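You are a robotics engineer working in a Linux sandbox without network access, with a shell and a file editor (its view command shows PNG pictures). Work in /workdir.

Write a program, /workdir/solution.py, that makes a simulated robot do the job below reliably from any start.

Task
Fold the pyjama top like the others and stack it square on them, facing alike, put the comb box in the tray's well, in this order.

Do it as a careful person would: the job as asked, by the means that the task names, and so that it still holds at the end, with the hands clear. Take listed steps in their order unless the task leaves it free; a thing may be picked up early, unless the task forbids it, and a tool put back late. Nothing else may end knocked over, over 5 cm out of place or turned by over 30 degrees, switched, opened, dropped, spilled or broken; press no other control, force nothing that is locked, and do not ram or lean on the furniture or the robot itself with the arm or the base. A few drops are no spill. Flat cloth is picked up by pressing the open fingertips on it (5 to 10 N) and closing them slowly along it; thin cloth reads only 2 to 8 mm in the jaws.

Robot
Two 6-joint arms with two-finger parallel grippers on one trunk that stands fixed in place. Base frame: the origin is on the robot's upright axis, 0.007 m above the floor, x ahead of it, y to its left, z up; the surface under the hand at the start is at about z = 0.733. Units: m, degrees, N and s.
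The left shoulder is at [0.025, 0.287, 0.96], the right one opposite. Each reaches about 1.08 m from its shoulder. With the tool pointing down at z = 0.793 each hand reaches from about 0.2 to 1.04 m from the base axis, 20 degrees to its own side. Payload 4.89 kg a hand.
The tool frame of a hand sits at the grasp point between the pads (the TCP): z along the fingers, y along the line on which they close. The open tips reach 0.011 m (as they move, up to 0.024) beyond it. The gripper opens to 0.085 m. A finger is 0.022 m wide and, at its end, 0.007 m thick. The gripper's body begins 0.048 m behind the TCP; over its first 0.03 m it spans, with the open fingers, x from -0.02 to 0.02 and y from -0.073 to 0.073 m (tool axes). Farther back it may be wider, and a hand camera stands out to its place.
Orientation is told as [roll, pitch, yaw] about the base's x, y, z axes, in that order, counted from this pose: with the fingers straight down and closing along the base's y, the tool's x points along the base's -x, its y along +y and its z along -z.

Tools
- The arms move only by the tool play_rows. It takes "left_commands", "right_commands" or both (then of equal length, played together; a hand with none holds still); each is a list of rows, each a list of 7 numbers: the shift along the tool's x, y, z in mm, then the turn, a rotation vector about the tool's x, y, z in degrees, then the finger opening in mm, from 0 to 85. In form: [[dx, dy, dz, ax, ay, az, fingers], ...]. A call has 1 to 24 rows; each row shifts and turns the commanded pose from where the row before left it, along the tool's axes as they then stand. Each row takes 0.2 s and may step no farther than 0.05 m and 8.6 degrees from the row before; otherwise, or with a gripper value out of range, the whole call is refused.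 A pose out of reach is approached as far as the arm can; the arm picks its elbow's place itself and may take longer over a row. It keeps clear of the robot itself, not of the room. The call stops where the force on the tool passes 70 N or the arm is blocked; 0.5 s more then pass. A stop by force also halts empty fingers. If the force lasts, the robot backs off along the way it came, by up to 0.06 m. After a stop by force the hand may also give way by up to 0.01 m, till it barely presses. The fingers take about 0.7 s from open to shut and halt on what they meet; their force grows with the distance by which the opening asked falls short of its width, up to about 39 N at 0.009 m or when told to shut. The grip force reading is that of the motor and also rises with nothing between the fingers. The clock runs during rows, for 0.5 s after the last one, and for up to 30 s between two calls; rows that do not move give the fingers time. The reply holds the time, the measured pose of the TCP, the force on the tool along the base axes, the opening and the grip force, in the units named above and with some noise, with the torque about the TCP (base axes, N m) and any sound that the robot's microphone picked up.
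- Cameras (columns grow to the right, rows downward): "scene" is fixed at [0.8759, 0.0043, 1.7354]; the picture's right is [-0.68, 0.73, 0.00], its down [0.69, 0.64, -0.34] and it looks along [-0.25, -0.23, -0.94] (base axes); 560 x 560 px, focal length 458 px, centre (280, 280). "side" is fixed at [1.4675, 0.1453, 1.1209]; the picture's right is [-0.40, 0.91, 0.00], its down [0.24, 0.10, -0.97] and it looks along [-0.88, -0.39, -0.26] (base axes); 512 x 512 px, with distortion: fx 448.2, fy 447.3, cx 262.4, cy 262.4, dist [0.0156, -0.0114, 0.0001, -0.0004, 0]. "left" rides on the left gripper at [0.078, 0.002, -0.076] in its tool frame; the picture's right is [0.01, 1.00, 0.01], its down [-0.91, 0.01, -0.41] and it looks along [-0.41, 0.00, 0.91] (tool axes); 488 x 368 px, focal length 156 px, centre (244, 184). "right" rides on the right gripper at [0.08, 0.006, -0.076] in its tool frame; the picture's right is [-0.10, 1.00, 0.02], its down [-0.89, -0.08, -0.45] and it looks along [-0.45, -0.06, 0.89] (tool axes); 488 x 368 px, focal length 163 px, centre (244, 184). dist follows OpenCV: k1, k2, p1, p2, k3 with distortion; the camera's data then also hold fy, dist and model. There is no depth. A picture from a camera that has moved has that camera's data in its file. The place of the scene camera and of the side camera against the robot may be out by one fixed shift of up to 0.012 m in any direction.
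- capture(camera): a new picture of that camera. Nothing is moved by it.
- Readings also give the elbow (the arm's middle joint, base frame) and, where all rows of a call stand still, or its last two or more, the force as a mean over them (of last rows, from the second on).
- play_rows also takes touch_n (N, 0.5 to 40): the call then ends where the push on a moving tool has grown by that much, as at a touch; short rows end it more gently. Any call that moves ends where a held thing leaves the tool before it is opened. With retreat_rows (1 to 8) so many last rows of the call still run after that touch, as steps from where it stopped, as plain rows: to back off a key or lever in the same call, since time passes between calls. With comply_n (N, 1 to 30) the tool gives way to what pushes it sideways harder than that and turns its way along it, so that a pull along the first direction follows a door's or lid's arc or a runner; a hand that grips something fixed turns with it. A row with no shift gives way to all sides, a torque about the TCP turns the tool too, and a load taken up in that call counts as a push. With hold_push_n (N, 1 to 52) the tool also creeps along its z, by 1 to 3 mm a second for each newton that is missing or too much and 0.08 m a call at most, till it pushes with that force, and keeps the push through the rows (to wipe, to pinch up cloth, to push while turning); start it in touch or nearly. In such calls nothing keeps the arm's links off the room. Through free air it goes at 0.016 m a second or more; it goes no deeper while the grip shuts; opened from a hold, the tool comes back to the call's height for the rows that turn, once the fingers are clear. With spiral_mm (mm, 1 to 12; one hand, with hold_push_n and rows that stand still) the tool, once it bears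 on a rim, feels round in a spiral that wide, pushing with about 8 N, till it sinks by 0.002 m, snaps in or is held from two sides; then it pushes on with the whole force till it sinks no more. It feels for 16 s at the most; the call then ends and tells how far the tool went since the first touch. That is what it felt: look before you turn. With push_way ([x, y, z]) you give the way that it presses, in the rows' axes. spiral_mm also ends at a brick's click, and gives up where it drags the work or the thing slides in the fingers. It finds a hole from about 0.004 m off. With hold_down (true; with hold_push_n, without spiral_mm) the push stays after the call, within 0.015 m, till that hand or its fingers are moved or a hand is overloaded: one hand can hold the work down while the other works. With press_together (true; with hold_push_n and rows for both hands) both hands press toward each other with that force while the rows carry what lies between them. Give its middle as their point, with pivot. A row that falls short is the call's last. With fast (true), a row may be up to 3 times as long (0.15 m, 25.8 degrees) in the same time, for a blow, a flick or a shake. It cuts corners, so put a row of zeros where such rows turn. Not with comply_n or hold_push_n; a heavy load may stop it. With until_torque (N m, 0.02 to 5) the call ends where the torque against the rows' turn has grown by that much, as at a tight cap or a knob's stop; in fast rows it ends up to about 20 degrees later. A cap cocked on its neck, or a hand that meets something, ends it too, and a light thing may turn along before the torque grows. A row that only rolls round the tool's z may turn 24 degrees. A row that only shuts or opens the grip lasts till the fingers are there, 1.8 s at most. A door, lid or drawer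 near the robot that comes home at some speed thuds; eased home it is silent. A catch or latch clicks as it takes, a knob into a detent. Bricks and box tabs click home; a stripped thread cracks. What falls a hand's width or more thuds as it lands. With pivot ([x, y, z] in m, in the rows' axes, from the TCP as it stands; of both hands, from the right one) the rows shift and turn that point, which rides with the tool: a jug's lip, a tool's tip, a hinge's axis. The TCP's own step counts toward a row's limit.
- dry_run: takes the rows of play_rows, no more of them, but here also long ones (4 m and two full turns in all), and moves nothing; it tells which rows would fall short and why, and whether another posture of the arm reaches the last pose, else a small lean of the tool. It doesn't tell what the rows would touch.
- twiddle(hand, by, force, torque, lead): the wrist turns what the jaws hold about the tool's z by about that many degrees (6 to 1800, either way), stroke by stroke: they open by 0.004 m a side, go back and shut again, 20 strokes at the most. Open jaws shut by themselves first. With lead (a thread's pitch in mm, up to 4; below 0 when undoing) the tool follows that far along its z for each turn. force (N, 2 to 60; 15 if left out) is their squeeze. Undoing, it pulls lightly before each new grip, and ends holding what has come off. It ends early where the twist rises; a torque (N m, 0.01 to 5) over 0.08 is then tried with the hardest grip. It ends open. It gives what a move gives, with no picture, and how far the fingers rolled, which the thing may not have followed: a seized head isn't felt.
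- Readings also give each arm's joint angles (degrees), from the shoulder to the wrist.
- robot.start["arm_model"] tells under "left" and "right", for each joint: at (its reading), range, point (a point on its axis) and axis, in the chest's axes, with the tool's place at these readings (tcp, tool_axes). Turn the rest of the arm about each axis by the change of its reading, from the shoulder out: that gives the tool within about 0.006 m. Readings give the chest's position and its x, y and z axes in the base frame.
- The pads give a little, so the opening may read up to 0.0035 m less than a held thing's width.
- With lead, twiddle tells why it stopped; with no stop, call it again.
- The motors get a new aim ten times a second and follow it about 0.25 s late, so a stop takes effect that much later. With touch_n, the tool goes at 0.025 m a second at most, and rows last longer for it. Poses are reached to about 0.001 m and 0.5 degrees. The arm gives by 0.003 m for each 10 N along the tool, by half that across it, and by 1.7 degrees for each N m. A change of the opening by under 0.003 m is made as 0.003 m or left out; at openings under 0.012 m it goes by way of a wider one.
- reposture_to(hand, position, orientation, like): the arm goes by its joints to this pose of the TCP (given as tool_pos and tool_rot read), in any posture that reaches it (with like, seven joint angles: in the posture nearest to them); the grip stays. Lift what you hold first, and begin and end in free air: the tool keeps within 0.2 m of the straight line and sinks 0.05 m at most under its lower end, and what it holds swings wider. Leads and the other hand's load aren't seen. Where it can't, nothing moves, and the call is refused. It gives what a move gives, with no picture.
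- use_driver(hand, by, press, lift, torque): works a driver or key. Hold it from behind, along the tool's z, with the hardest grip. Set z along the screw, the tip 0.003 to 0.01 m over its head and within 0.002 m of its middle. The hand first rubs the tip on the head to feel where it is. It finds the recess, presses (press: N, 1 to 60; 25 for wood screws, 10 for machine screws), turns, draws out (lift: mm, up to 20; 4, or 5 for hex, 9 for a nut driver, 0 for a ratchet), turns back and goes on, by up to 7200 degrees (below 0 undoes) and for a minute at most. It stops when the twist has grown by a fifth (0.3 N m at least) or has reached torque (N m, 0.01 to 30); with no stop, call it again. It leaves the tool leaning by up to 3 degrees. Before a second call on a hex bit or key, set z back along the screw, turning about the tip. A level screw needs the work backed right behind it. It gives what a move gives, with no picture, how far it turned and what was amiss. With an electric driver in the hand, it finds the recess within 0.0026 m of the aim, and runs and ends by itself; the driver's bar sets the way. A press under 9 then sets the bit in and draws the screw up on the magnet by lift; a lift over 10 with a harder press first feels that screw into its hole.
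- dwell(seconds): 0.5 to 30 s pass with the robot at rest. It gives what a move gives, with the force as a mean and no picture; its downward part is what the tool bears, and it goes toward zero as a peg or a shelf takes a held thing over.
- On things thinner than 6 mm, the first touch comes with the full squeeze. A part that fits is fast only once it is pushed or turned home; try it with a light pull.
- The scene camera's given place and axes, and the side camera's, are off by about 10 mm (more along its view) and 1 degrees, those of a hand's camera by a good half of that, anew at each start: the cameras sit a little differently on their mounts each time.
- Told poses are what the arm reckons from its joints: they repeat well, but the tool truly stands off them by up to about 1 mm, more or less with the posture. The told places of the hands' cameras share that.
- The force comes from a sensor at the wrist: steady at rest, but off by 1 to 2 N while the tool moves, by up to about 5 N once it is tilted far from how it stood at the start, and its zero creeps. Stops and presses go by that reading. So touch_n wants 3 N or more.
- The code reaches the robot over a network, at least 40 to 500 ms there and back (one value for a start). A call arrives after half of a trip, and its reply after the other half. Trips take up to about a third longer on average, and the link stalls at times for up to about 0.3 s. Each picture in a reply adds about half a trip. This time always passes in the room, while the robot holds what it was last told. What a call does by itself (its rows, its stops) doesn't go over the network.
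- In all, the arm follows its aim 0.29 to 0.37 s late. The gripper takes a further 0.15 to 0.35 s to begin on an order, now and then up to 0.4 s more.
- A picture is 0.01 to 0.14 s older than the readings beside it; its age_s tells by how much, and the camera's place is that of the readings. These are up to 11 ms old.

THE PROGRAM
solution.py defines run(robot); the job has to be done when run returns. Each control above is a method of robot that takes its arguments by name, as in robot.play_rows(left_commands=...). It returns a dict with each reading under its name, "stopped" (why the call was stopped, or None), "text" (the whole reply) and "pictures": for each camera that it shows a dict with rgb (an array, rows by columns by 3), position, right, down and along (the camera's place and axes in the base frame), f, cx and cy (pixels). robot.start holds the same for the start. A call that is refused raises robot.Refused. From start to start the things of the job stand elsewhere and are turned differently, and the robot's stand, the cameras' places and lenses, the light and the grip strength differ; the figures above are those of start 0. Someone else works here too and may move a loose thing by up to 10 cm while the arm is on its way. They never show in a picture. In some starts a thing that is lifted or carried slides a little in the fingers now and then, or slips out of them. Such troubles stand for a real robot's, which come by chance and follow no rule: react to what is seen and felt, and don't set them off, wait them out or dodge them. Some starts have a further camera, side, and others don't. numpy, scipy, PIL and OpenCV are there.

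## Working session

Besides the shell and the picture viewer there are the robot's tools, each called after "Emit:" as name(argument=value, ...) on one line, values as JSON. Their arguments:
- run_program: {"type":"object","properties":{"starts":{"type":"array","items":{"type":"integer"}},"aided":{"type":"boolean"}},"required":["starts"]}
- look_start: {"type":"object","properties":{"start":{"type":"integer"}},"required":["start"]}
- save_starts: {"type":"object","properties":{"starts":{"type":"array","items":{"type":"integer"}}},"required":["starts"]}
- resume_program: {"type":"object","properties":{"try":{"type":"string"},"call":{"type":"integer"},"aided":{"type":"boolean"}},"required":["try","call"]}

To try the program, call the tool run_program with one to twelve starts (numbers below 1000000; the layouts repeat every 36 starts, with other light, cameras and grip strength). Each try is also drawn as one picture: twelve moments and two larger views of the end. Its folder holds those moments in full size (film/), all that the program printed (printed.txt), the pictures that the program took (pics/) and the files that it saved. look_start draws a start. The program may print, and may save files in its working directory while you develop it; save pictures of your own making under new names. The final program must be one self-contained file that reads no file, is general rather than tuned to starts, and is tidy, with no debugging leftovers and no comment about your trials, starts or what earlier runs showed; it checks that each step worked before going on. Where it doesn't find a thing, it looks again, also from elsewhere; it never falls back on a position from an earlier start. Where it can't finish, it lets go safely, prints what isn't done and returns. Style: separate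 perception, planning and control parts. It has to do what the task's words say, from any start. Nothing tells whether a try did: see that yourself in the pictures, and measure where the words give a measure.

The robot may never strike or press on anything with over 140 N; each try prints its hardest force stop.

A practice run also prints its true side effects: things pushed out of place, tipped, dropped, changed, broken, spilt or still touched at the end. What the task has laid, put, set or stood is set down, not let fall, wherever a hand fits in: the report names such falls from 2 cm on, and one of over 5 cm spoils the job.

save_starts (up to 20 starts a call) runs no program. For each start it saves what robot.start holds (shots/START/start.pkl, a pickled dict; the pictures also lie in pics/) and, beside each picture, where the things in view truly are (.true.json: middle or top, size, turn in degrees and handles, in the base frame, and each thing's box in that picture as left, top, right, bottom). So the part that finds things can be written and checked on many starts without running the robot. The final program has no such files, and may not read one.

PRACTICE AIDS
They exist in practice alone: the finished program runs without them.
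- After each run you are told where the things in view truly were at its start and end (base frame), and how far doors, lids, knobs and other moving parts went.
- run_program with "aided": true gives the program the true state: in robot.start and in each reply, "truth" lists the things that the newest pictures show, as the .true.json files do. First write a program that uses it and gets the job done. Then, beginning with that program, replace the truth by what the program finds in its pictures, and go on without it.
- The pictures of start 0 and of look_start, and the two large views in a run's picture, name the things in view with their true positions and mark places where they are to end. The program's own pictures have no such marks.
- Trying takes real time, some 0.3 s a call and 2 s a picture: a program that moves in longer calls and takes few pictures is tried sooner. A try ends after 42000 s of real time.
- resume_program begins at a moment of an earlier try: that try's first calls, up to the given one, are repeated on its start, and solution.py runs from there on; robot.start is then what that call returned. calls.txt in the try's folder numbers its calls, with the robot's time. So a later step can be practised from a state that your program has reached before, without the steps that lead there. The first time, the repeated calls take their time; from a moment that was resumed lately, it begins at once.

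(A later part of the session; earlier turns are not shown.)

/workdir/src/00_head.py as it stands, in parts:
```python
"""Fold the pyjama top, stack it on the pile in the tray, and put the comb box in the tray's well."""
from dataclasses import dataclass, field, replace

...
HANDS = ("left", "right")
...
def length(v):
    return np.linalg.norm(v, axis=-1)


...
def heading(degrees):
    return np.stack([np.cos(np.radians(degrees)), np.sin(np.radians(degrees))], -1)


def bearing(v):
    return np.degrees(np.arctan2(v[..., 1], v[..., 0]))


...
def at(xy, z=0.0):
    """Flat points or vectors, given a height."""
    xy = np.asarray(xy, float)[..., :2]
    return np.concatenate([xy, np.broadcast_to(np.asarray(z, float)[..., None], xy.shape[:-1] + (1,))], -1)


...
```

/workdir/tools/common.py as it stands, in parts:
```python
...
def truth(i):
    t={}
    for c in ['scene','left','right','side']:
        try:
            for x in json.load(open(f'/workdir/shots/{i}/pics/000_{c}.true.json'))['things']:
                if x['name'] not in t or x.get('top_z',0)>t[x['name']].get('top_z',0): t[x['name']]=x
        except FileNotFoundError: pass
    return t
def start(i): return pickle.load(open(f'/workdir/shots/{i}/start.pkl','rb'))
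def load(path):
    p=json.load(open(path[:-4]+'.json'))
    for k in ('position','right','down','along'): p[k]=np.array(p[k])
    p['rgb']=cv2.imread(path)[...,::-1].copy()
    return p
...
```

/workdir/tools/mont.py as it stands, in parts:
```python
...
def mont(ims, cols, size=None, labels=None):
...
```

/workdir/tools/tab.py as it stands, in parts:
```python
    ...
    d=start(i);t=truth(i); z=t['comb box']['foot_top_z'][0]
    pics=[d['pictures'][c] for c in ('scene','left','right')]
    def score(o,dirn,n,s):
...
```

```bash
cd /workdir; cat exp/dev.py exp/h.py exp/e8.py; echo -----; cat tools/common.py tools/pics.py tools/mont.py; ls runs; ls runs/010_start38 runs/010_start38/pics
```

```text
import time, pickle, os, json
_T0=time.time()
def ARM_MODEL(robot):
    return robot.start.get("arm_model") or pickle.load(open('/workdir/shots/0/start.pkl','rb'))['arm_model']
def START(): return int(os.getcwd().split('start')[-1].split('_')[0])
def LOG(*a):
    with open('log.txt','a') as f:
        with np.printoptions(precision=3,suppress=True,linewidth=200): print(f'{time.time()-_T0:5.0f}',*a,file=f)
def SAY(a,tag=''):
    r=a.reading
    LOG(f"[{tag}] t={r['clock']} stop={r['stopped']}",*[f"{h[0]}:{r[h+'_tool_pos']}{r[h+'_tool_rot']} F{r[h+'_contact_force']} w{r[h+'_grip_width']} g{r[h+'_grip_force']}" for h in HANDS])
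def TRUTH(r,name='blue'):
    for x in r.get('truth') or []:
        if x['name'].startswith(name): return x
def TABLE(): return pickle.load(open('/workdir/tools/tables.pkl','rb'))[START()%36]
TIP=0.024
def tip_aim(point,R,opening=None):
    low=R[:,2]*TIP-R[:,0]*0.011*np.clip(R[2,0]*5,-1,1)
    return Aim(np.array(point)-low,R,opening)
def pinch_axes(a,h,pts,closing,margin=0.015):
    """least lean about the closing axis that reaches all pts"""
    r=a.reach[h]; c=at(unit(closing)); side=at(across(unit(closing)))
    for lean in sorted(range(-55,56,5),key=abs):
        z=-UP*np.cos(np.radians(lean))+side*np.sin(np.radians(lean))
        R=min((tool_axes(z,s*c) for s in(1,-1)),key=lambda R:abs(r.roll(pts[0],R)))
        if all(r.slack(tip_aim(p,R).pos,z)>margin for p in pts): LOG(h,'lean',lean); return R
    raise Exception('unreachable')
def pinch(a,G,z0,opening=30,force=7,lift=0.005):
    a.move({h:tip_aim(at(p,z0+.07),R,opening) for h,(p,R) in G.items()},{h:tip_aim(at(p,z0+lift),R) for h,(p,R) in G.items()}|{'rows':3}); SAY(a,'down')
    for h,(p,R) in G.items():
        a.move({h:Aim(opening=0),'rows':5},{h:Aim(),'rows':1},hold_push_n=force,push_way=(R.T@-UP).round(3).tolist()); SAY(a,'shut')
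def arc(p,q,z0,z1,k=0.8,n=10):
    d=length(q-p)
    return [at(p+(q-p)*(1-np.cos(t))/2,z0+(z1-z0)*t/np.pi+k*d/2*np.sin(t)) for t in np.linspace(0,np.pi,n+1)[1:]]
def release(a,hs,opening=25):
    a.move({h:Aim(a.pos(h)+UP*.006,opening=opening) for h in hs}|{'rows':3},{h:Aim(a.pos(h)+UP*.012) for h in hs}|{'rows':2},{h:Aim(a.pos(h)+UP*.08) for h in hs}|{'rows':3}); SAY(a,'released')
def look(a,c,z0,h='left',height=.22,park=None):
    r=a.reach[h]; o=r.outward(c); p=at(c+o*.09,z0+height)
    a.move({h:Aim(p,r.leaning(p,-10,0),85)}|(park or {}),fast=True); SAY(a,'look')
    t=TRUTH(a.robot.capture(camera=h)); LOG(t); a.robot.capture(camera='side'); return t
def qpinch(a,h,p,R,z0,opening=30,depth=0.001):
    a.move({h:tip_aim(at(p,z0+.07),R,opening)},{h:tip_aim(at(p,z0+.012),R)},{h:tip_aim(at(p,z0-depth),R),'rows':2}); SAY(a,'down')
    a.move({h:Aim(opening=0),'rows':4},{h:Aim(),'rows':1},hold_push_n=7,push_way=(R.T@-UP).round(3).tolist()); SAY(a,'shut')
def look(a,c,z0,h='left',height=.22,park=None):
    r=a.reach[h]; o=r.outward(c); p=at(c+o*.05,z0+height)
    a.move({h:Aim(p,r.leaning(p,-15,0),85)}|(park or {}),fast=True); SAY(a,'look')
    t=TRUTH(a.robot.capture(camera=h)); LOG(t); a.robot.capture(camera='side'); return t
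def run(robot):
    a=Arms(robot)
    pickle.dump(robot.start,open('start.pkl','wb'))
    for d,lean,roll,y in ((.46,18,0,.25),(.30,10,100,.3),(.30,10,-100,.3),(.2,0,0,.3)):
        leg={}
        for h,s in zip(HANDS,(1,-1)):
            t=np.array([.80,s*y,.74]); R=a.reach[h].leaning(t,lean,roll); leg[h]=Aim(t-d*R[:,2],R)
        a.move(leg,fast=True); SAY(a)
        for h in HANDS: robot.capture(camera=h)
    for h in HANDS: robot.capture(camera=h)
-----
import json,pickle,sys,glob
import numpy as np, cv2
from mont import mont
def truth(i):
    t={}
    for c in ['scene','left','right','side']:
        try:
            for x in json.load(open(f'/workdir/shots/{i}/pics/000_{c}.true.json'))['things']:
                if x['name'] not in t or x.get('top_z',0)>t[x['name']].get('top_z',0): t[x['name']]=x
        except FileNotFoundError: pass
    return t
def start(i): return pickle.load(open(f'/workdir/shots/{i}/start.pkl','rb'))
def load(path):
    p=json.load(open(path[:-4]+'.json'))
    for k in ('position','right','down','along'): p[k]=np.array(p[k])
    p['rgb']=cv2.imread(path)[...,::-1].copy()
    return p
def ortho(p,x0,x1,y0,y1,z,res):
    xs=np.arange(x1,x0,-res); ys=np.arange(y1,y0,-res)
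    X,Y=np.meshgrid(xs,ys,indexing='ij')
    P=np.stack([X,Y,np.full_like(X,z)],-1)-p['position']
    d=np.maximum(P@p['along'],1e-3)
    u=p['cx']+p['f']*(P@p['right'])/d; v=p['cy']+p['f']*(P@p['down'])/d
    return cv2.remap(p['rgb'][...,::-1].copy(),u.astype('f4'),v.astype('f4'),cv2.INTER_CUBIC)
# usage: pics.py rundir-glob pattern [last n] [cols]
from common import *
fs=[]
for d in sorted(glob.glob('/workdir/runs/'+sys.argv[1])):
    f=[x for x in sorted(glob.glob(d+'/pics/*.png')) if any(k in x.split('/')[-1] for k in sys.argv[2].split(',')) and '/000_' not in x]
    fs+=f[-int(sys.argv[3]):]
ims=[]
for f in fs:
    im=cv2.imread(f); s=460/max(im.shape); im=cv2.resize(im,None,fx=s,fy=s,interpolation=cv2.INTER_AREA)
    o=np.zeros((460,460,3),'u1'); o[:im.shape[0],:im.shape[1]]=im; ims.append(o)
cv2.imwrite('/workdir/view/a.png',mont(ims,int(sys.argv[4]),None,[f.split('start')[1].replace('/pics','') for f in fs]))
import sys, cv2, numpy as np
def mont(ims, cols, size=None, labels=None):
    out=[]
    for i,im in enumerate(ims):
        if isinstance(im,str): im=cv2.imread(im)
        if size: im=cv2.resize(im,size,interpolation=cv2.INTER_AREA if im.shape[1]>size[0] else cv2.INTER_CUBIC)
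        im=im.copy()
        if labels: 
            cv2.putText(im,str(labels[i]),(4,16),0,0.5,(0,0,0),3);cv2.putText(im,str(labels[i]),(4,16),0,0.5,(0,255,255),1)
        out.append(im)
    while len(out)%cols: out.append(np.zeros_like(out[0]))
    return np.vstack([np.hstack(out[i:i+cols]) for i in range(0,len(out),cols)])
003_start0
004_start1
004_start2
004_start3
004_start4
005_start1
005_start15
005_start18
005_start19
005_start20
005_start22
005_start25
005_start28
005_start3
005_start30
005_start31
005_start32
006_start32
007_start32
008_start32
009_start32
010_start38
010_start41
010_start47
010_start53
010_start57
010_start60
010_start62
010_start63
010_start64
010_start67
runs/010_start38:
calls.txt
film
film.png
log.txt
pics
printed.txt
solution.py
start.pkl

runs/010_start38/pics:
000_left.json
000_left.png
000_right.json
000_right.png
000_scene.json
000_scene.png
000_side.json
000_side.png
002_left.json
002_left.png
003_right.json
003_right.png
005_left.json
005_left.png
006_right.json
006_right.png
009_left.json
009_left.png
010_right.json
010_right.png
012_left.json
012_left.png
013_right.json
013_right.png
014_left.json
014_left.png
015_right.json
015_right.png
```

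```bash
cd /workdir/tools; cat > v1.py <<'E'
from common import *
d=sys.argv[1]
fs=[f'/workdir/runs/{d}/pics/{n}.png' for n in '000_left 000_right 002_left 003_right 005_left 006_right 009_left 010_right 012_left 013_right'.split()]
cv2.imwrite('/workdir/view/a.png',mont(fs,4,None,[f[-12:] for f in fs]))
E
python3 v1.py 010_start41; cat ../runs/010_start41/pics/002_left.json; cat ../runs/010_start41/log.txt; cat ../runs/010_start41/calls.txt | cut -c1-200
```

```text
{"position": [0.5596, 0.257, 1.2276], "right": [-0.0083, 0.9999, 0.001], "down": [0.7688, 0.0058, 0.6395], "along": [0.6395, 0.0061, -0.7687], "f": 180.5, "cx": 244.0, "cy": 184.0, "age_s": 0.032}    1 [] t=1.5 stop=None l:[0.6579, 0.2581, 1.178][-0.1, -18.1, -2.5] F[-0.6, 0.4, -0.5] w0.0852 g0.1 r:[0.6586, -0.2557, 1.1774][-0.5, -17.9, 2.9] F[0.6, -0.1, 0.5] w0.0852 g0.0
    3 [] t=3.6 stop=None l:[0.7479, 0.2981, 1.0348][-9.9, 1.7, 100.8] F[-0.4, 0.7, -0.3] w0.0852 g0.0 r:[0.7474, -0.2986, 1.0358][-9.7, 1.2, 98.9] F[0.3, -0.3, 1.0] w0.0852 g0.0
    6 [] t=6.5 stop=None l:[0.7477, 0.2986, 1.0359][9.7, 1.5, -99.0] F[-0.3, 0.0, -0.2] w0.0852 g0.1 r:[0.7484, -0.2993, 1.0356][10.0, 1.6, -101.1] F[-0.4, -0.1, 0.3] w0.0852 g0.1
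    8 [] t=8.7 stop=None l:[0.8004, 0.3008, 0.9391][0.2, 0.2, 1.1] F[-0.3, 0.1, -0.2] w0.0852 g0.0 r:[0.8002, -0.2998, 0.94][0.1, -0.2, -1.0] F[-0.2, 1.0, 0.9] w0.0852 g0.0
1 1.5 s play_rows
2 1.6 s capture
3 1.8 s capture
4 3.6 s play_rows
5 3.7 s capture
6 3.9 s capture
7 6.5 s play_rows
8 6.6 s capture
9 6.7 s capture
10 8.7 s play_rows
11 8.8 s capture
12 8.9 s capture
13 9.1 s capture
14 9.2 s capture
```

View /workdir/view/a.png

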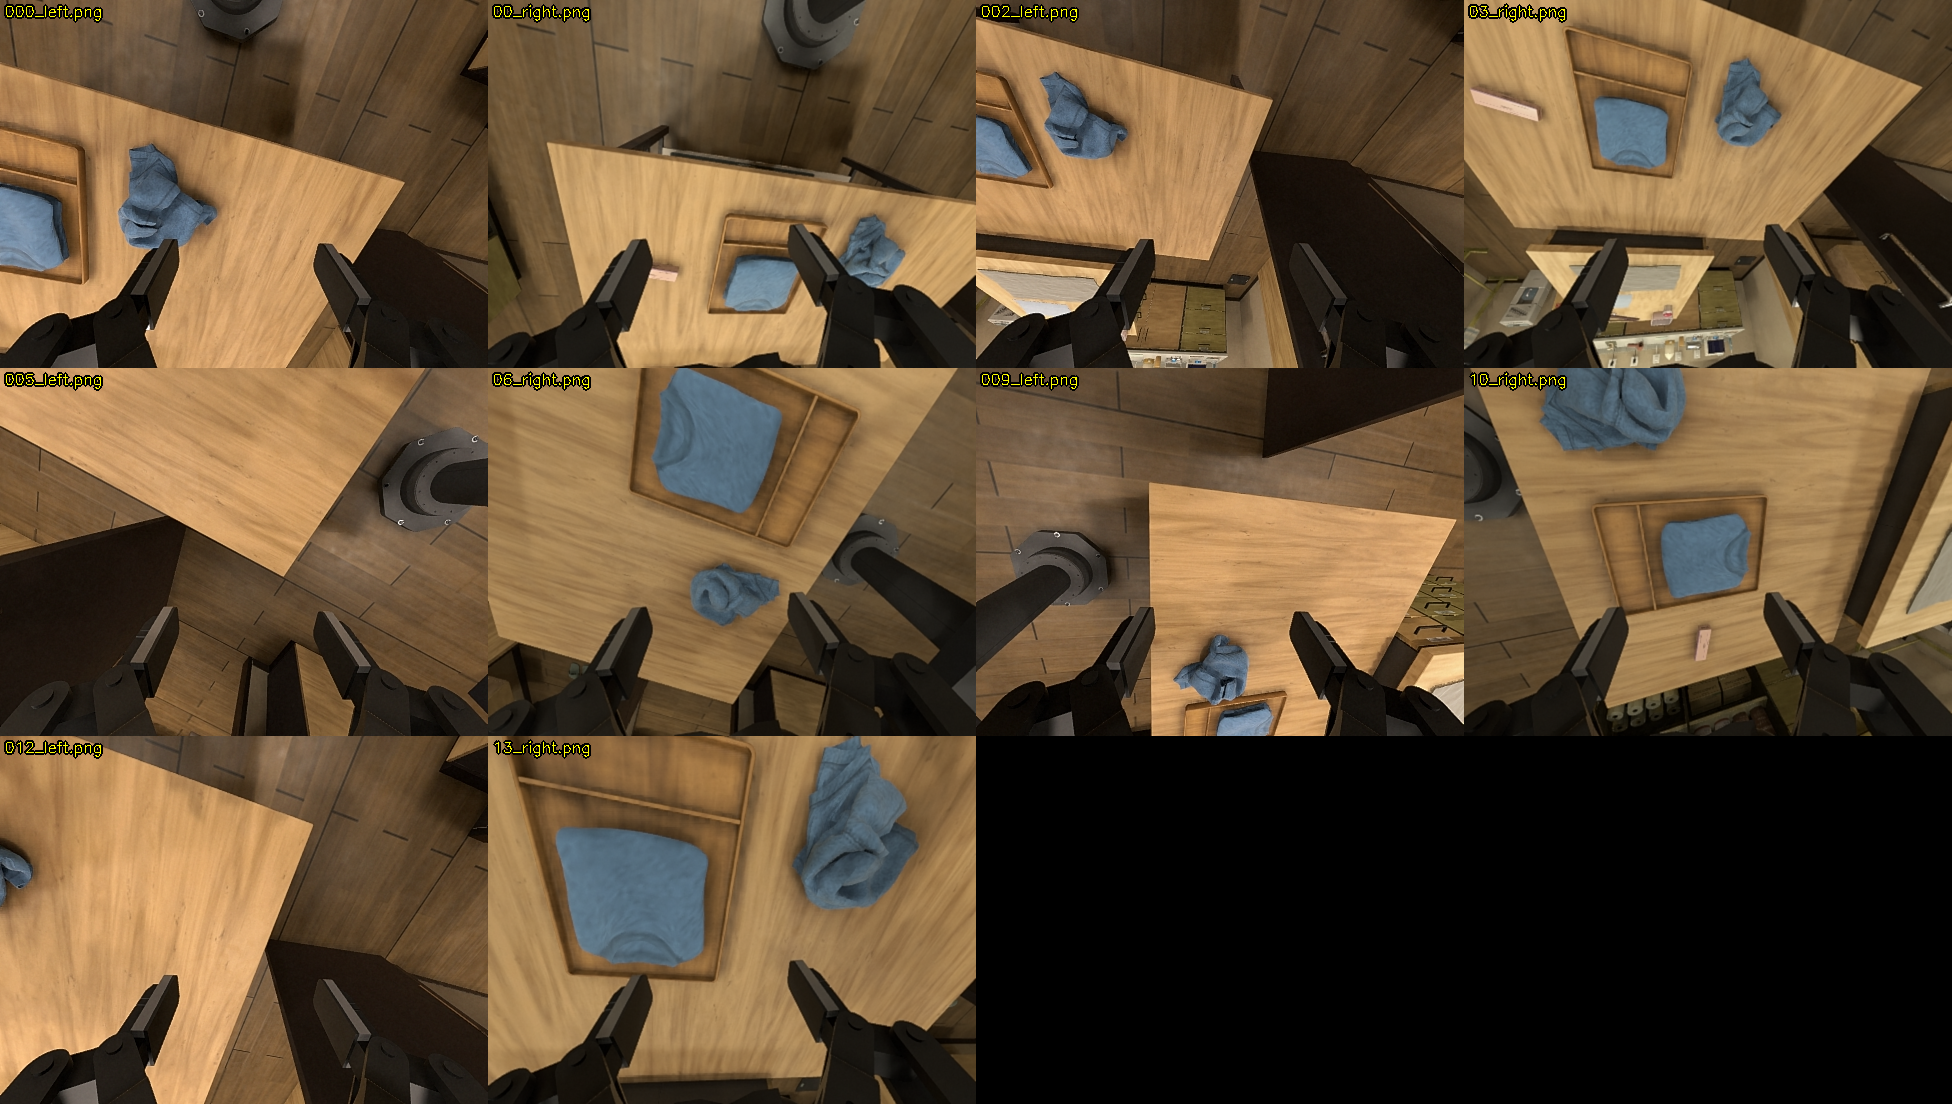

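```bash
cd /workdir; cat > src/10_view.py <<'E'


# =====================================================================================
# Perception: pictures and maps
# =====================================================================================

class Grid:
    """A map seen from above. Its columns run along the given bearing."""

    def __init__(self, centre, size, step, angle=0.0):
        self.step = step
        self.axes = np.array([heading(angle), heading(angle + 90)])
        self.columns, self.rows = (np.broadcast_to(size, 2) / step).astype(int)
        self.origin = np.asarray(centre, float)[:2] - step * (np.array([self.columns, self.rows]) - 1) / 2 @ self.axes

    def place(self, cells):
        return self.origin + self.step * np.asarray(cells, float) @ self.axes

    def cell(self, places):
        return (np.asarray(places, float)[..., :2] - self.origin) @ self.axes.T / self.step

    def places(self):
        return self.place(np.stack(np.meshgrid(np.arange(self.columns), np.arange(self.rows)), -1))

    def sample(self, image, places):
        cells = self.cell(places)
        return ndimage.map_coordinates(image, [cells[..., 1], cells[..., 0]], order=1, mode="nearest", output=float)

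    def paint(self, polygon):
        mask = np.zeros((self.rows, self.columns), np.uint8)
        return cv2.fillPoly(mask, [np.round(16 * self.cell(polygon)).astype(np.int32)], 1, shift=4) > 0


class View:
    """A picture, the place of the camera that took it, and the part of it that the gripper leaves free."""

    def __init__(self, picture):
        self.rgb = np.asarray(picture["rgb"], np.float32)
        self.focal, self.middle = picture["f"], np.array([picture["cx"], picture["cy"]]) - 0.5
        axes = np.column_stack([picture[key] for key in ("right", "down", "along")])
        self.told = np.array(picture["position"], float), Rotation.from_matrix(axes).as_matrix()
        self.pos, self.axes = self.told
        self.free = np.ones(self.rgb.shape[:2], np.uint8)

    def correct(self, error):
        """Allow for the camera's error on its mount: a shift and a rotation vector, in its own axes."""
        pos, axes = self.told
        self.pos, self.axes = pos + axes @ error[:3], axes @ Rotation.from_rotvec(error[3:]).as_matrix()
        return self

    def hide(self, points):
        hull = cv2.convexHull(np.clip(self.project(points), -3000, 3000).astype(np.int32))
        cv2.fillConvexPoly(self.free, hull, 0)

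    def hide_fingers(self, pos, axes, width):
        inner = width / 2 - 0.008
        outline = [(0.019, inner, 0.03 - width / 8), (0.019, inner + 0.024, 0.03 - width / 8), (0.02, inner, -0.03),
                   (0.026, inner + 0.05, -0.025), (0.026, 0.085, -0.06), (0.026, 0.015, -0.06)]
        for side in (1, -1):
            self.hide(pos + np.array([(s * x, side * y, z) for x, y, z in outline for s in (1, -1)]) @ axes.T)

    def project(self, points):
        local = (points - self.pos) @ self.axes
        return self.middle + self.focal * local[..., :2] / np.maximum(local[..., 2:], 1e-3)

    def rays(self, pixels):
        return at((pixels - self.middle) / self.focal, 1.0) @ self.axes.T

    def cast(self, pixels, z):
        """Where these pixels lie on a level plane."""
        rays = self.rays(pixels)
        return self.pos[:2] + rays[..., :2] * ((z - self.pos[2]) / np.minimum(rays[..., 2], -1e-3))[..., None]

    def plan(self, grid, z):
        """The picture as a map of a level plane, and the mask of what it shows of that plane."""
        pixels = np.clip(self.project(at(grid.places(), z)), -9, 9999).astype(np.float32)
        return (cv2.remap(self.rgb, pixels, None, cv2.INTER_CUBIC, borderMode=cv2.BORDER_REPLICATE).clip(1, 255),
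                cv2.remap(self.free, pixels, None, cv2.INTER_NEAREST) > 0)


def blur(image, sigma):
    return cv2.GaussianBlur(image.astype(np.float32), (0, 0), sigma)


def grow(mask, cells):
    """A mask widened by so many cells, or narrowed if that is negative."""
    size = 2 * int(round(abs(cells))) + 1
    disc = cv2.getStructuringElement(cv2.MORPH_ELLIPSE, (size, size))
    return (cv2.dilate if cells > 0 else cv2.erode)(mask.astype(np.uint8), disc) > 0


def pieces(mask):
    """The connected parts of a mask, the largest first."""
    count, labels, stats, _ = cv2.connectedComponentsWithStats(mask.astype(np.uint8), connectivity=4)
    return [labels == 1 + i for i in np.argsort(-stats[1:, cv2.CC_STAT_AREA])[:8]]


def blueness(rgb):
    return (rgb[..., 2] - rgb[..., 0]) / (rgb[..., 2] + rgb[..., 0] + 20.0)
E
cat > src/12_calib.py <<'E'


# =====================================================================================
# Perception: the table, and the hand cameras' errors from its grain
# =====================================================================================

@dataclass
class Oblong:
    """A level rectangle: its middle, the bearing of its first side, its two sides, and its height."""
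    centre: np.ndarray
    angle: float
    size: np.ndarray
    z: float = 0.0

    @classmethod
    def around(cls, places, z=0.0):
        """The smallest one round these places, its longer side first."""
        centre, size, angle = cv2.minAreaRect(1000 * np.asarray(places, np.float32))
        return cls(np.array(centre) / 1000, angle + 90 * (size[1] > size[0]), np.sort(size)[::-1] / 1000, z)

    @property
    def axes(self):
        return np.array([heading(self.angle), heading(self.angle + 90)])

    def local(self, places):
        return (np.asarray(places)[..., :2] - self.centre) @ self.axes.T

    def place(self, local):
        return self.centre + np.asarray(local, float) @ self.axes

    def corners(self, margin=0.0):
        return self.place(np.array([(1, 1), (-1, 1), (-1, -1), (1, -1)]) * (self.size / 2 + margin))

    def outside(self, places):
        """The distance from the outline: negative inside it."""
        beyond = np.abs(self.local(places)) - self.size / 2
        return length(np.maximum(beyond, 0)) + np.minimum(beyond.max(-1), 0)


def wood(rgb, seen):
    """The table's colour in a map: the bright, warm colour that fills much of it."""
    warm = rgb[seen & (blueness(rgb) < -0.03)]
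    if len(warm) < 100:
        return np.full(3, 255.0)
    return np.median(warm[warm.sum(-1) >= 0.75 * np.percentile(warm.sum(-1), 85)], axis=0)


def find_table(views, z):
    """The table's top: what is bright wood or cloth in most of the views that show it."""
    grid = Grid((1.0, 0.0), (1.6, 2.2), 0.006)
    votes = np.zeros((grid.rows, grid.columns))
    for view in views:
        rgb, seen = view.plan(grid, z)
        reach = length(grid.places() - view.pos[:2]) / (view.pos[2] - z)
        share = rgb / wood(rgb, seen & (reach < 1.2))
        top = (share.mean(-1) > 0.72) & (np.ptp(share, axis=-1) < 0.3) | (blueness(rgb) > 0.1)
        votes += seen * np.where(top, 1.0, -1.5) / (1 + reach ** 2) ** 2
    top = pieces(grow(ndimage.binary_fill_holes(grow(grow(votes > 0, 1), -1)), -4))
    if not top:
        return None
    table = Oblong.around(grid.places()[top[0]], z)
    return replace(table, size=table.size + 8 * grid.step)


def _grain(view, grid, table):
    """A map of the bare table's grain, and where it is sharp enough to be matched."""
    rgb, seen = view.plan(grid, table.z)
    places = grid.places()
    seen &= (length(places - view.pos[:2]) < 1.4 * (view.pos[2] - table.z)) & (table.outside(places) < -0.015)
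    share = blur(rgb / wood(rgb, seen), 1.5)
    bare = grow(seen & (share.mean(-1) > 0.7) & (np.ptp(share, axis=-1) < 0.13), -5)
    light = np.log(rgb.sum(-1))
    return blur(light, 0.8) - blur(light, 4.0), bare


def _match_patch(one, other, cell, half, search):
    """Where a patch of one map lies in the other, and a matrix that weighs how sure that is in each direction."""
    cut = lambda image, r: image[cell[1] - r:cell[1] + r + 1, cell[0] - r:cell[0] + r + 1]
    fit = cv2.matchTemplate(cut(other, half + search), cut(one, half), cv2.TM_CCOEFF_NORMED)
    _, best, _, (u, v) = cv2.minMaxLoc(fit)
    if best < 0.65 or not (0 < u < 2 * search and 0 < v < 2 * search):
        return None
    peak = fit[v - 1:v + 2, u - 1:u + 2].astype(float)
    slope = np.array([peak[1, 2] - peak[1, 0], peak[2, 1] - peak[0, 1]]) / 2
    twist = (peak[0, 2] + peak[2, 0] - peak[0, 0] - peak[2, 2]) / 4
    bend = np.array([[2 * best - peak[1, 0] - peak[1, 2], twist], [twist, 2 * best - peak[0, 1] - peak[2, 1]]])
    if np.linalg.eigvalsh(bend)[0] < 0.004:
        return None
    return cell + np.array([u, v]) - search + np.linalg.solve(bend, slope), np.linalg.cholesky(bend / (1.02 - best)).T


def match_grain(views, table):
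    """For each pair of views: the pixels in both that show the same spots of the table, and their weights."""
    grid, half, search = Grid((0.85, 0.0), (1.0, 1.6), 0.002), 16, 16
    maps = [_grain(view, grid, table) for view in views]
    rim = half + search
    cells = np.mgrid[rim:grid.columns - rim:24, rim:grid.rows - rim:24].reshape(2, -1).T
    usable = [ndimage.minimum_filter(bare, 2 * half + 1)[cells[:, 1], cells[:, 0]] for _, bare in maps]
    pairs = []
    for i, j in combinations(range(len(views)), 2):
        found = [(cell, *match) for cell in cells[usable[i] & usable[j]]
                 if (match := _match_patch(maps[i][0], maps[j][0], cell, half, search))]
        if len(found) >= 4:
            here, there, weights = map(np.array, zip(*found))
            pairs.append((i, j, views[i].project(at(grid.place(here), table.z)),
                          views[j].project(at(grid.place(there), table.z)), weights))
    return pairs


def calibrate(views, hands, table, doubt):
    """Each hand camera's error and the table's height (known to within doubt) that make the views agree."""
    pairs = match_grain(views, table)
    usual = np.array([0.006] * 3 + [0.01] * 3)
    unpack = lambda x: (dict(zip(HANDS, x[:12].reshape(2, 6) * usual)), table.z + x[12] * doubt)

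    def misses(x):
        errors, z = unpack(x)
        for view, hand in zip(views, hands):
            view.correct(errors[hand])
        return np.concatenate([np.zeros((0, 2))] + [
            np.einsum("nij,nj->ni", weights, views[i].cast(here, z) - views[j].cast(there, z))
            for i, j, here, there, weights in pairs]) / 0.001

    x = np.zeros(13)
    for tolerance in (20.0, 6.0, 2.0, 1.0, 0.6):
        trust = 1 / (1 + (length(misses(x))[:, None] / tolerance) ** 2)
        x = optimize.least_squares(lambda x: np.r_[(misses(x) * trust).ravel(), x], x, max_nfev=4).x
    DBG(n=len(trust), good=int((length(misses(x)) < 0.8).sum()), med=np.median(length(misses(x))))
    return unpack(x)
E
sed -i 's/^from dataclasses import dataclass, field, replace/from dataclasses import dataclass, replace\nfrom itertools import combinations, product/' src/00_head.py
cat > tools/lib.py <<'E'
import glob,pickle,json,sys,time,os
import numpy as np, cv2
from mont import mont
from common import truth, load
np.set_printoptions(precision=3,suppress=True,linewidth=200)
def DBG(*a,**k): print(*a,k)
def LOG(*a): print(*a)
def SHOW(*a,**k): pass
for _f in sorted(glob.glob('/workdir/src/*.py')): exec(compile(open(_f).read(),_f,'exec'))
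def survey(d):
    d='/workdir/runs/'+d; s=pickle.load(open(d+'/start.pkl','rb')); views=[];hands=[]
    for h in HANDS:
        R=Rotation.from_euler("xyz", s[h + "_tool_rot"], degrees=True).as_matrix() * [-1, 1, -1]; p=np.array(s[h+'_tool_pos'])
        v0=View(s['pictures'][h]); lp=v0.axes.T@(p-v0.pos); lR=v0.axes.T@R
        for f in sorted(glob.glob(d+f'/pics/*_{h}.png'))[:5]:
            v=View(load(f)); v.hide_fingers(v.pos+v.axes@lp,v.axes@lR,.085); views.append(v); hands.append(h)
    return views,hands
def bgr(rgb): return np.ascontiguousarray(np.clip(rgb,0,255).astype('u1')[...,::-1])
def up(im): return np.ascontiguousarray(np.swapaxes(im,0,1)[::-1,::-1])
def poly(im,g,pts,c,closed=True): cv2.polylines(im,[np.round(16*g.cell(pts)).astype('i4')],closed,c,1,cv2.LINE_AA,4)
S10=[38,41,47,53,57,60,62,63,64,67]
E
cd tools; cat > c1.py <<'E'
from lib import *
ims=[]
for n in S10:
    views,hands=survey(f'010_start{n}'); t=time.time()
    tab=find_table(views,.74); t1=time.time()
    e,z=calibrate(views,hands,tab,.01)
    T=truth(n%36); print(n,tab.centre,tab.size,round(tab.angle,1),'z',round(z,4),T['bamboo tray'],round(t1-t,1),round(time.time()-t1,1))
    for h in HANDS: print('   ',e[h][:3]*1000,np.degrees(e[h][3:]))
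    tab=find_table(views,z); print('   ',tab.size)
    g=Grid((1,0),(1.3,1.8),.004); acc=0;w=1e-9
    for v in views:
        rgb,seen=v.plan(g,z); k=(seen/(length(at(g.places(),z)-v.pos)**6))[...,None]; acc=acc+rgb*k; w=w+k
    im=bgr(acc/w); poly(im,g,tab.corners(),(0,0,255)); ims.append(up(im))
v=views[0]; im=bgr(v.rgb); im[v.free==0,1]=90; ims.append(cv2.resize(im,ims[0].shape[1::-1]))
v=views[6]; im=bgr(v.rgb); im[v.free==0,1]=90; ims.append(cv2.resize(im,ims[0].shape[1::-1]))
cv2.imwrite('../view/a.png',mont(ims,4))
E
python3 c1.py
```

```text
{'n': 349, 'good': 305, 'med': np.float64(0.4113147510871278)}
38 [ 1.018 -0.07 ] [1.191 0.807] 79.7 z 0.7307 {'name': 'bamboo tray', 'centre': [0.926, -0.193, 0.74], 'size': [0.219, 0.341, 0.02], 'yaw': -132.0, 'tilt': 0, 'foot_top_z': [0.731, 0.75], 'box': [135, 314, 326, 510]} 0.3 1.8
    [-0.704 -0.311 -5.474] [ 0.101 -0.312  0.308]
    [-1.059  3.907 -3.549] [-0.022  0.271 -0.252]
    [1.204 0.828]
{'n': 425, 'good': 402, 'med': np.float64(0.38554229067791623)}
41 [ 0.951 -0.296] [1.228 0.843] 77.1 z 0.741 {'name': 'bamboo tray', 'centre': [0.776, -0.397, 0.752], 'size': [0.248, 0.342, 0.02], 'yaw': -102.0, 'tilt': 0, 'foot_top_z': [0.742, 0.761], 'box': [168, 129, 380, 349]} 0.2 1.7
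    [-3.831 -2.172 -0.281] [ 0.51   0.357 -0.082]
    [-3.311 -3.508  4.078] [-0.56   0.661  0.861]
    [1.204 0.823]
{'n': 383, 'good': 358, 'med': np.float64(0.368883299990852)}Traceback (most recent call last):
  File "/workdir/tools/c1.py", line 7, in <module>
    T=truth(n%36); print(n,tab.centre,tab.size,round(tab.angle,1),'z',round(z,4),T['bamboo tray'],round(t1-t,1),round(time.time()-t1,1))
                                                                                 ~^^^^^^^^^^^^^^^
KeyError: 'bamboo tray'
```

View /workdir/view/a.png

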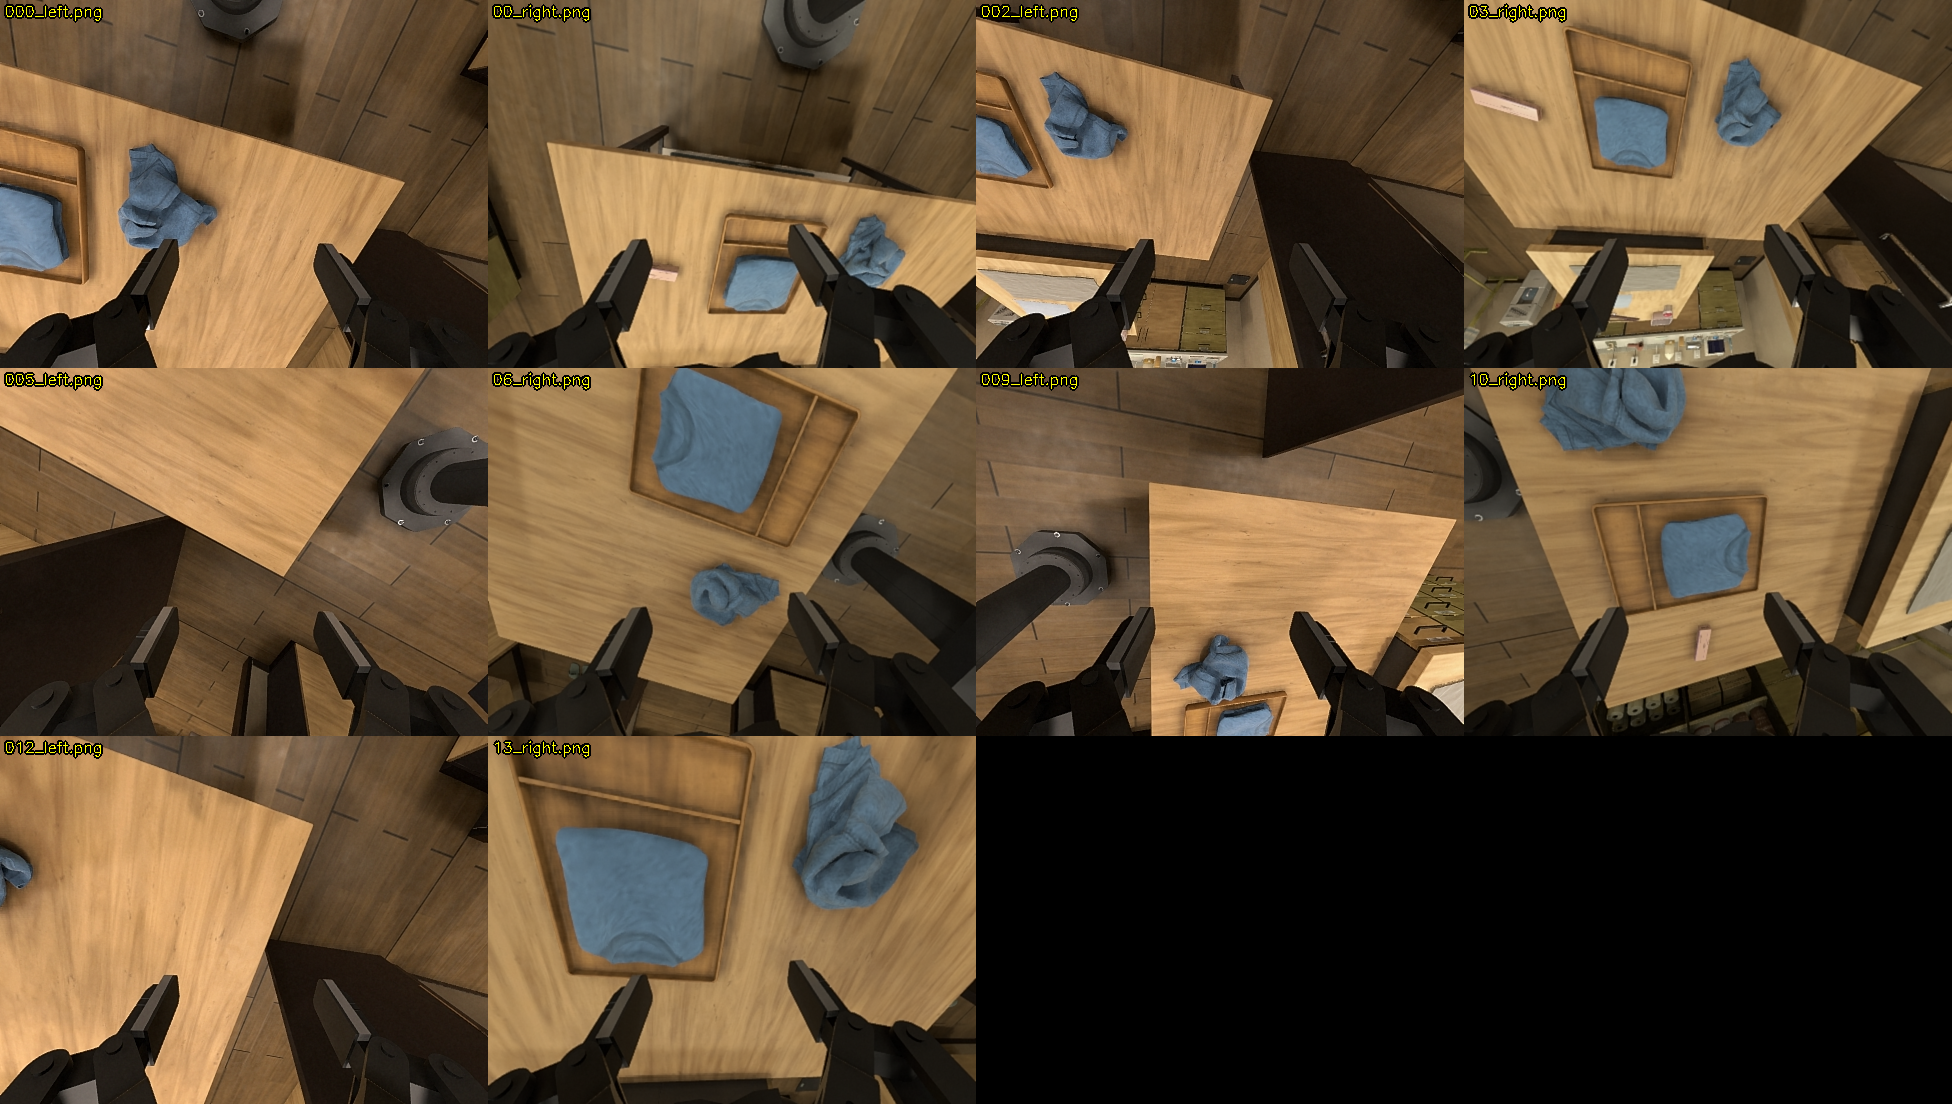

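```bash
cd /workdir/tools; python3 - <<'E'
from common import *
for k,v in truth(11).items(): print(k,v)
E
sed -i "s/T\['bamboo tray'\]/T['comb box'].get('foot_top_z')/" c1.py; python3 c1.py
```

```text
blue pyjama top {'name': 'blue pyjama top', 'centre': [0.774, -0.117, 0.774], 'corners': [[0.87, -0.06, 0.751], [0.68, -0.068, 0.753], [0.723, -0.204, 0.756], [0.838, -0.197, 0.755]], 'top_z': 0.85, 'own_corners': [[0.717, -0.186, 0.748], [0.775, -0.142, 0.747], [0.84, -0.186, 0.746], [0.719, -0.066, 0.746]], 'lies_open': 0.21, 'neck': [0.866, -0.069, 0.759], 'box': [341, 227, 430, 309]}
comb box {'name': 'comb box', 'centre': [0.717, -0.652, 0.754], 'size': [0.112, 0.032, 0.017], 'yaw': -77.0, 'tilt': 0, 'foot_top_z': [0.745, 0.762], 'box': [222, 453, 256, 521]}
tray's well {'name': "tray's well", 'top': [0.712, -0.378, 0.75], 'size': [0.232, 0.062], 'yaw': -108.0}
{'n': 349, 'good': 305, 'med': np.float64(0.4113147510871278)}
38 [ 1.018 -0.07 ] [1.191 0.807] 79.7 z 0.7307 [0.73, 0.749] 0.3 1.6
    [-0.704 -0.311 -5.474] [ 0.101 -0.312  0.308]
    [-1.059  3.907 -3.549] [-0.022  0.271 -0.252]
    [1.204 0.828]
{'n': 425, 'good': 402, 'med': np.float64(0.38554229067791623)}
41 [ 0.951 -0.296] [1.228 0.843] 77.1 z 0.741 [0.742, 0.761] 0.2 1.7
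    [-3.831 -2.172 -0.281] [ 0.51   0.357 -0.082]
    [-3.311 -3.508  4.078] [-0.56   0.661  0.861]
    [1.204 0.823]
{'n': 383, 'good': 358, 'med': np.float64(0.368883299990852)}
47 [ 0.837 -0.257] [1.225 1.086] 76.9 z 0.7449 [0.745, 0.762] 0.2 1.6
    [ 3.097 -3.206 -0.576] [0.238 0.699 0.094]
    [-3.168  0.672  0.506] [-0.268  0.082  0.225]
    [1.242 0.833]
{'n': 357, 'good': 336, 'med': np.float64(0.32229837386641946)}
53 [ 1.029 -0.014] [1.2   0.837] 95.2 z 0.7318 [0.73, 0.749] 0.2 1.6
    [-1.946 -4.015  7.906] [ 0.385  0.016 -0.131]
    [  0.432   0.047 -11.463] [-0.188  0.231  0.307]
    [1.226 0.831]
{'n': 695, 'good': 639, 'med': np.float64(0.34011439510156566)}
57 [ 0.886 -0.038] [1.251 1.043] 85.9 z 0.7424 [0.743, 0.762] 0.2 1.8
    [-1.218 -2.728 -0.459] [-0.311  0.206 -0.589]
    [-0.445 -4.571 -1.328] [-0.502  1.117  0.005]
    [1.242 1.073]
{'n': 270, 'good': 218, 'med': np.float64(0.468826229408862)}
60 [ 0.912 -0.287] [1.237 0.935] 75.7 z 0.7363 [0.735, 0.753] 0.2 1.5
    [-1.047  2.435 -2.238] [-0.031 -0.447  0.021]
    [ 7.716 -1.285 11.836] [0.473 0.283 0.304]
    [1.21 0.83]
{'n': 497, 'good': 471, 'med': np.float64(0.3489572698833308)}
62 [0.857 0.053] [1.499 1.097] 93.3 z 0.7342 [0.735, 0.751] 0.2 1.6
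    [-7.175 -0.328  2.808] [-0.181  0.129 -0.046]
    [-2.632 -1.032 -2.096] [ 0.123  0.218 -0.411]
    [1.504 1.118]
{'n': 101, 'good': 99, 'med': np.float64(0.2700570920755601)}
63 [ 1.028 -0.06 ] [1.22  0.825] 80.0 z 0.7468 [0.749, 0.769] 0.2 1.4
    [-2.864 -2.294 -1.864] [ 0.35  -0.511 -0.239]
    [ 1.564 -4.394  0.476] [-0.149  0.202  0.052]
    [1.189 0.815]
{'n': 358, 'good': 324, 'med': np.float64(0.3947653748522564)}
64 [0.958 0.202] [1.184 0.814] 104.5 z 0.7325 [0.734, 0.752] 0.2 1.6
    [ 5.556 -1.731 -8.174] [-0.596 -0.312  0.403]
    [-6.972 -3.485  2.892] [ 0.037  0.119 -0.596]
    [1.201 0.822]
{'n': 505, 'good': 431, 'med': np.float64(0.3713844012843921)}
67 [0.963 0.174] [1.208 0.836] 103.8 z 0.7361 [0.736, 0.753] 0.2 1.9
    [-1.044  1.891 -0.29 ] [-0.649 -0.033  0.56 ]
    [-0.085 -0.687 10.962] [ 0.173  0.281 -0.252]
    [1.203 0.82 ]
```

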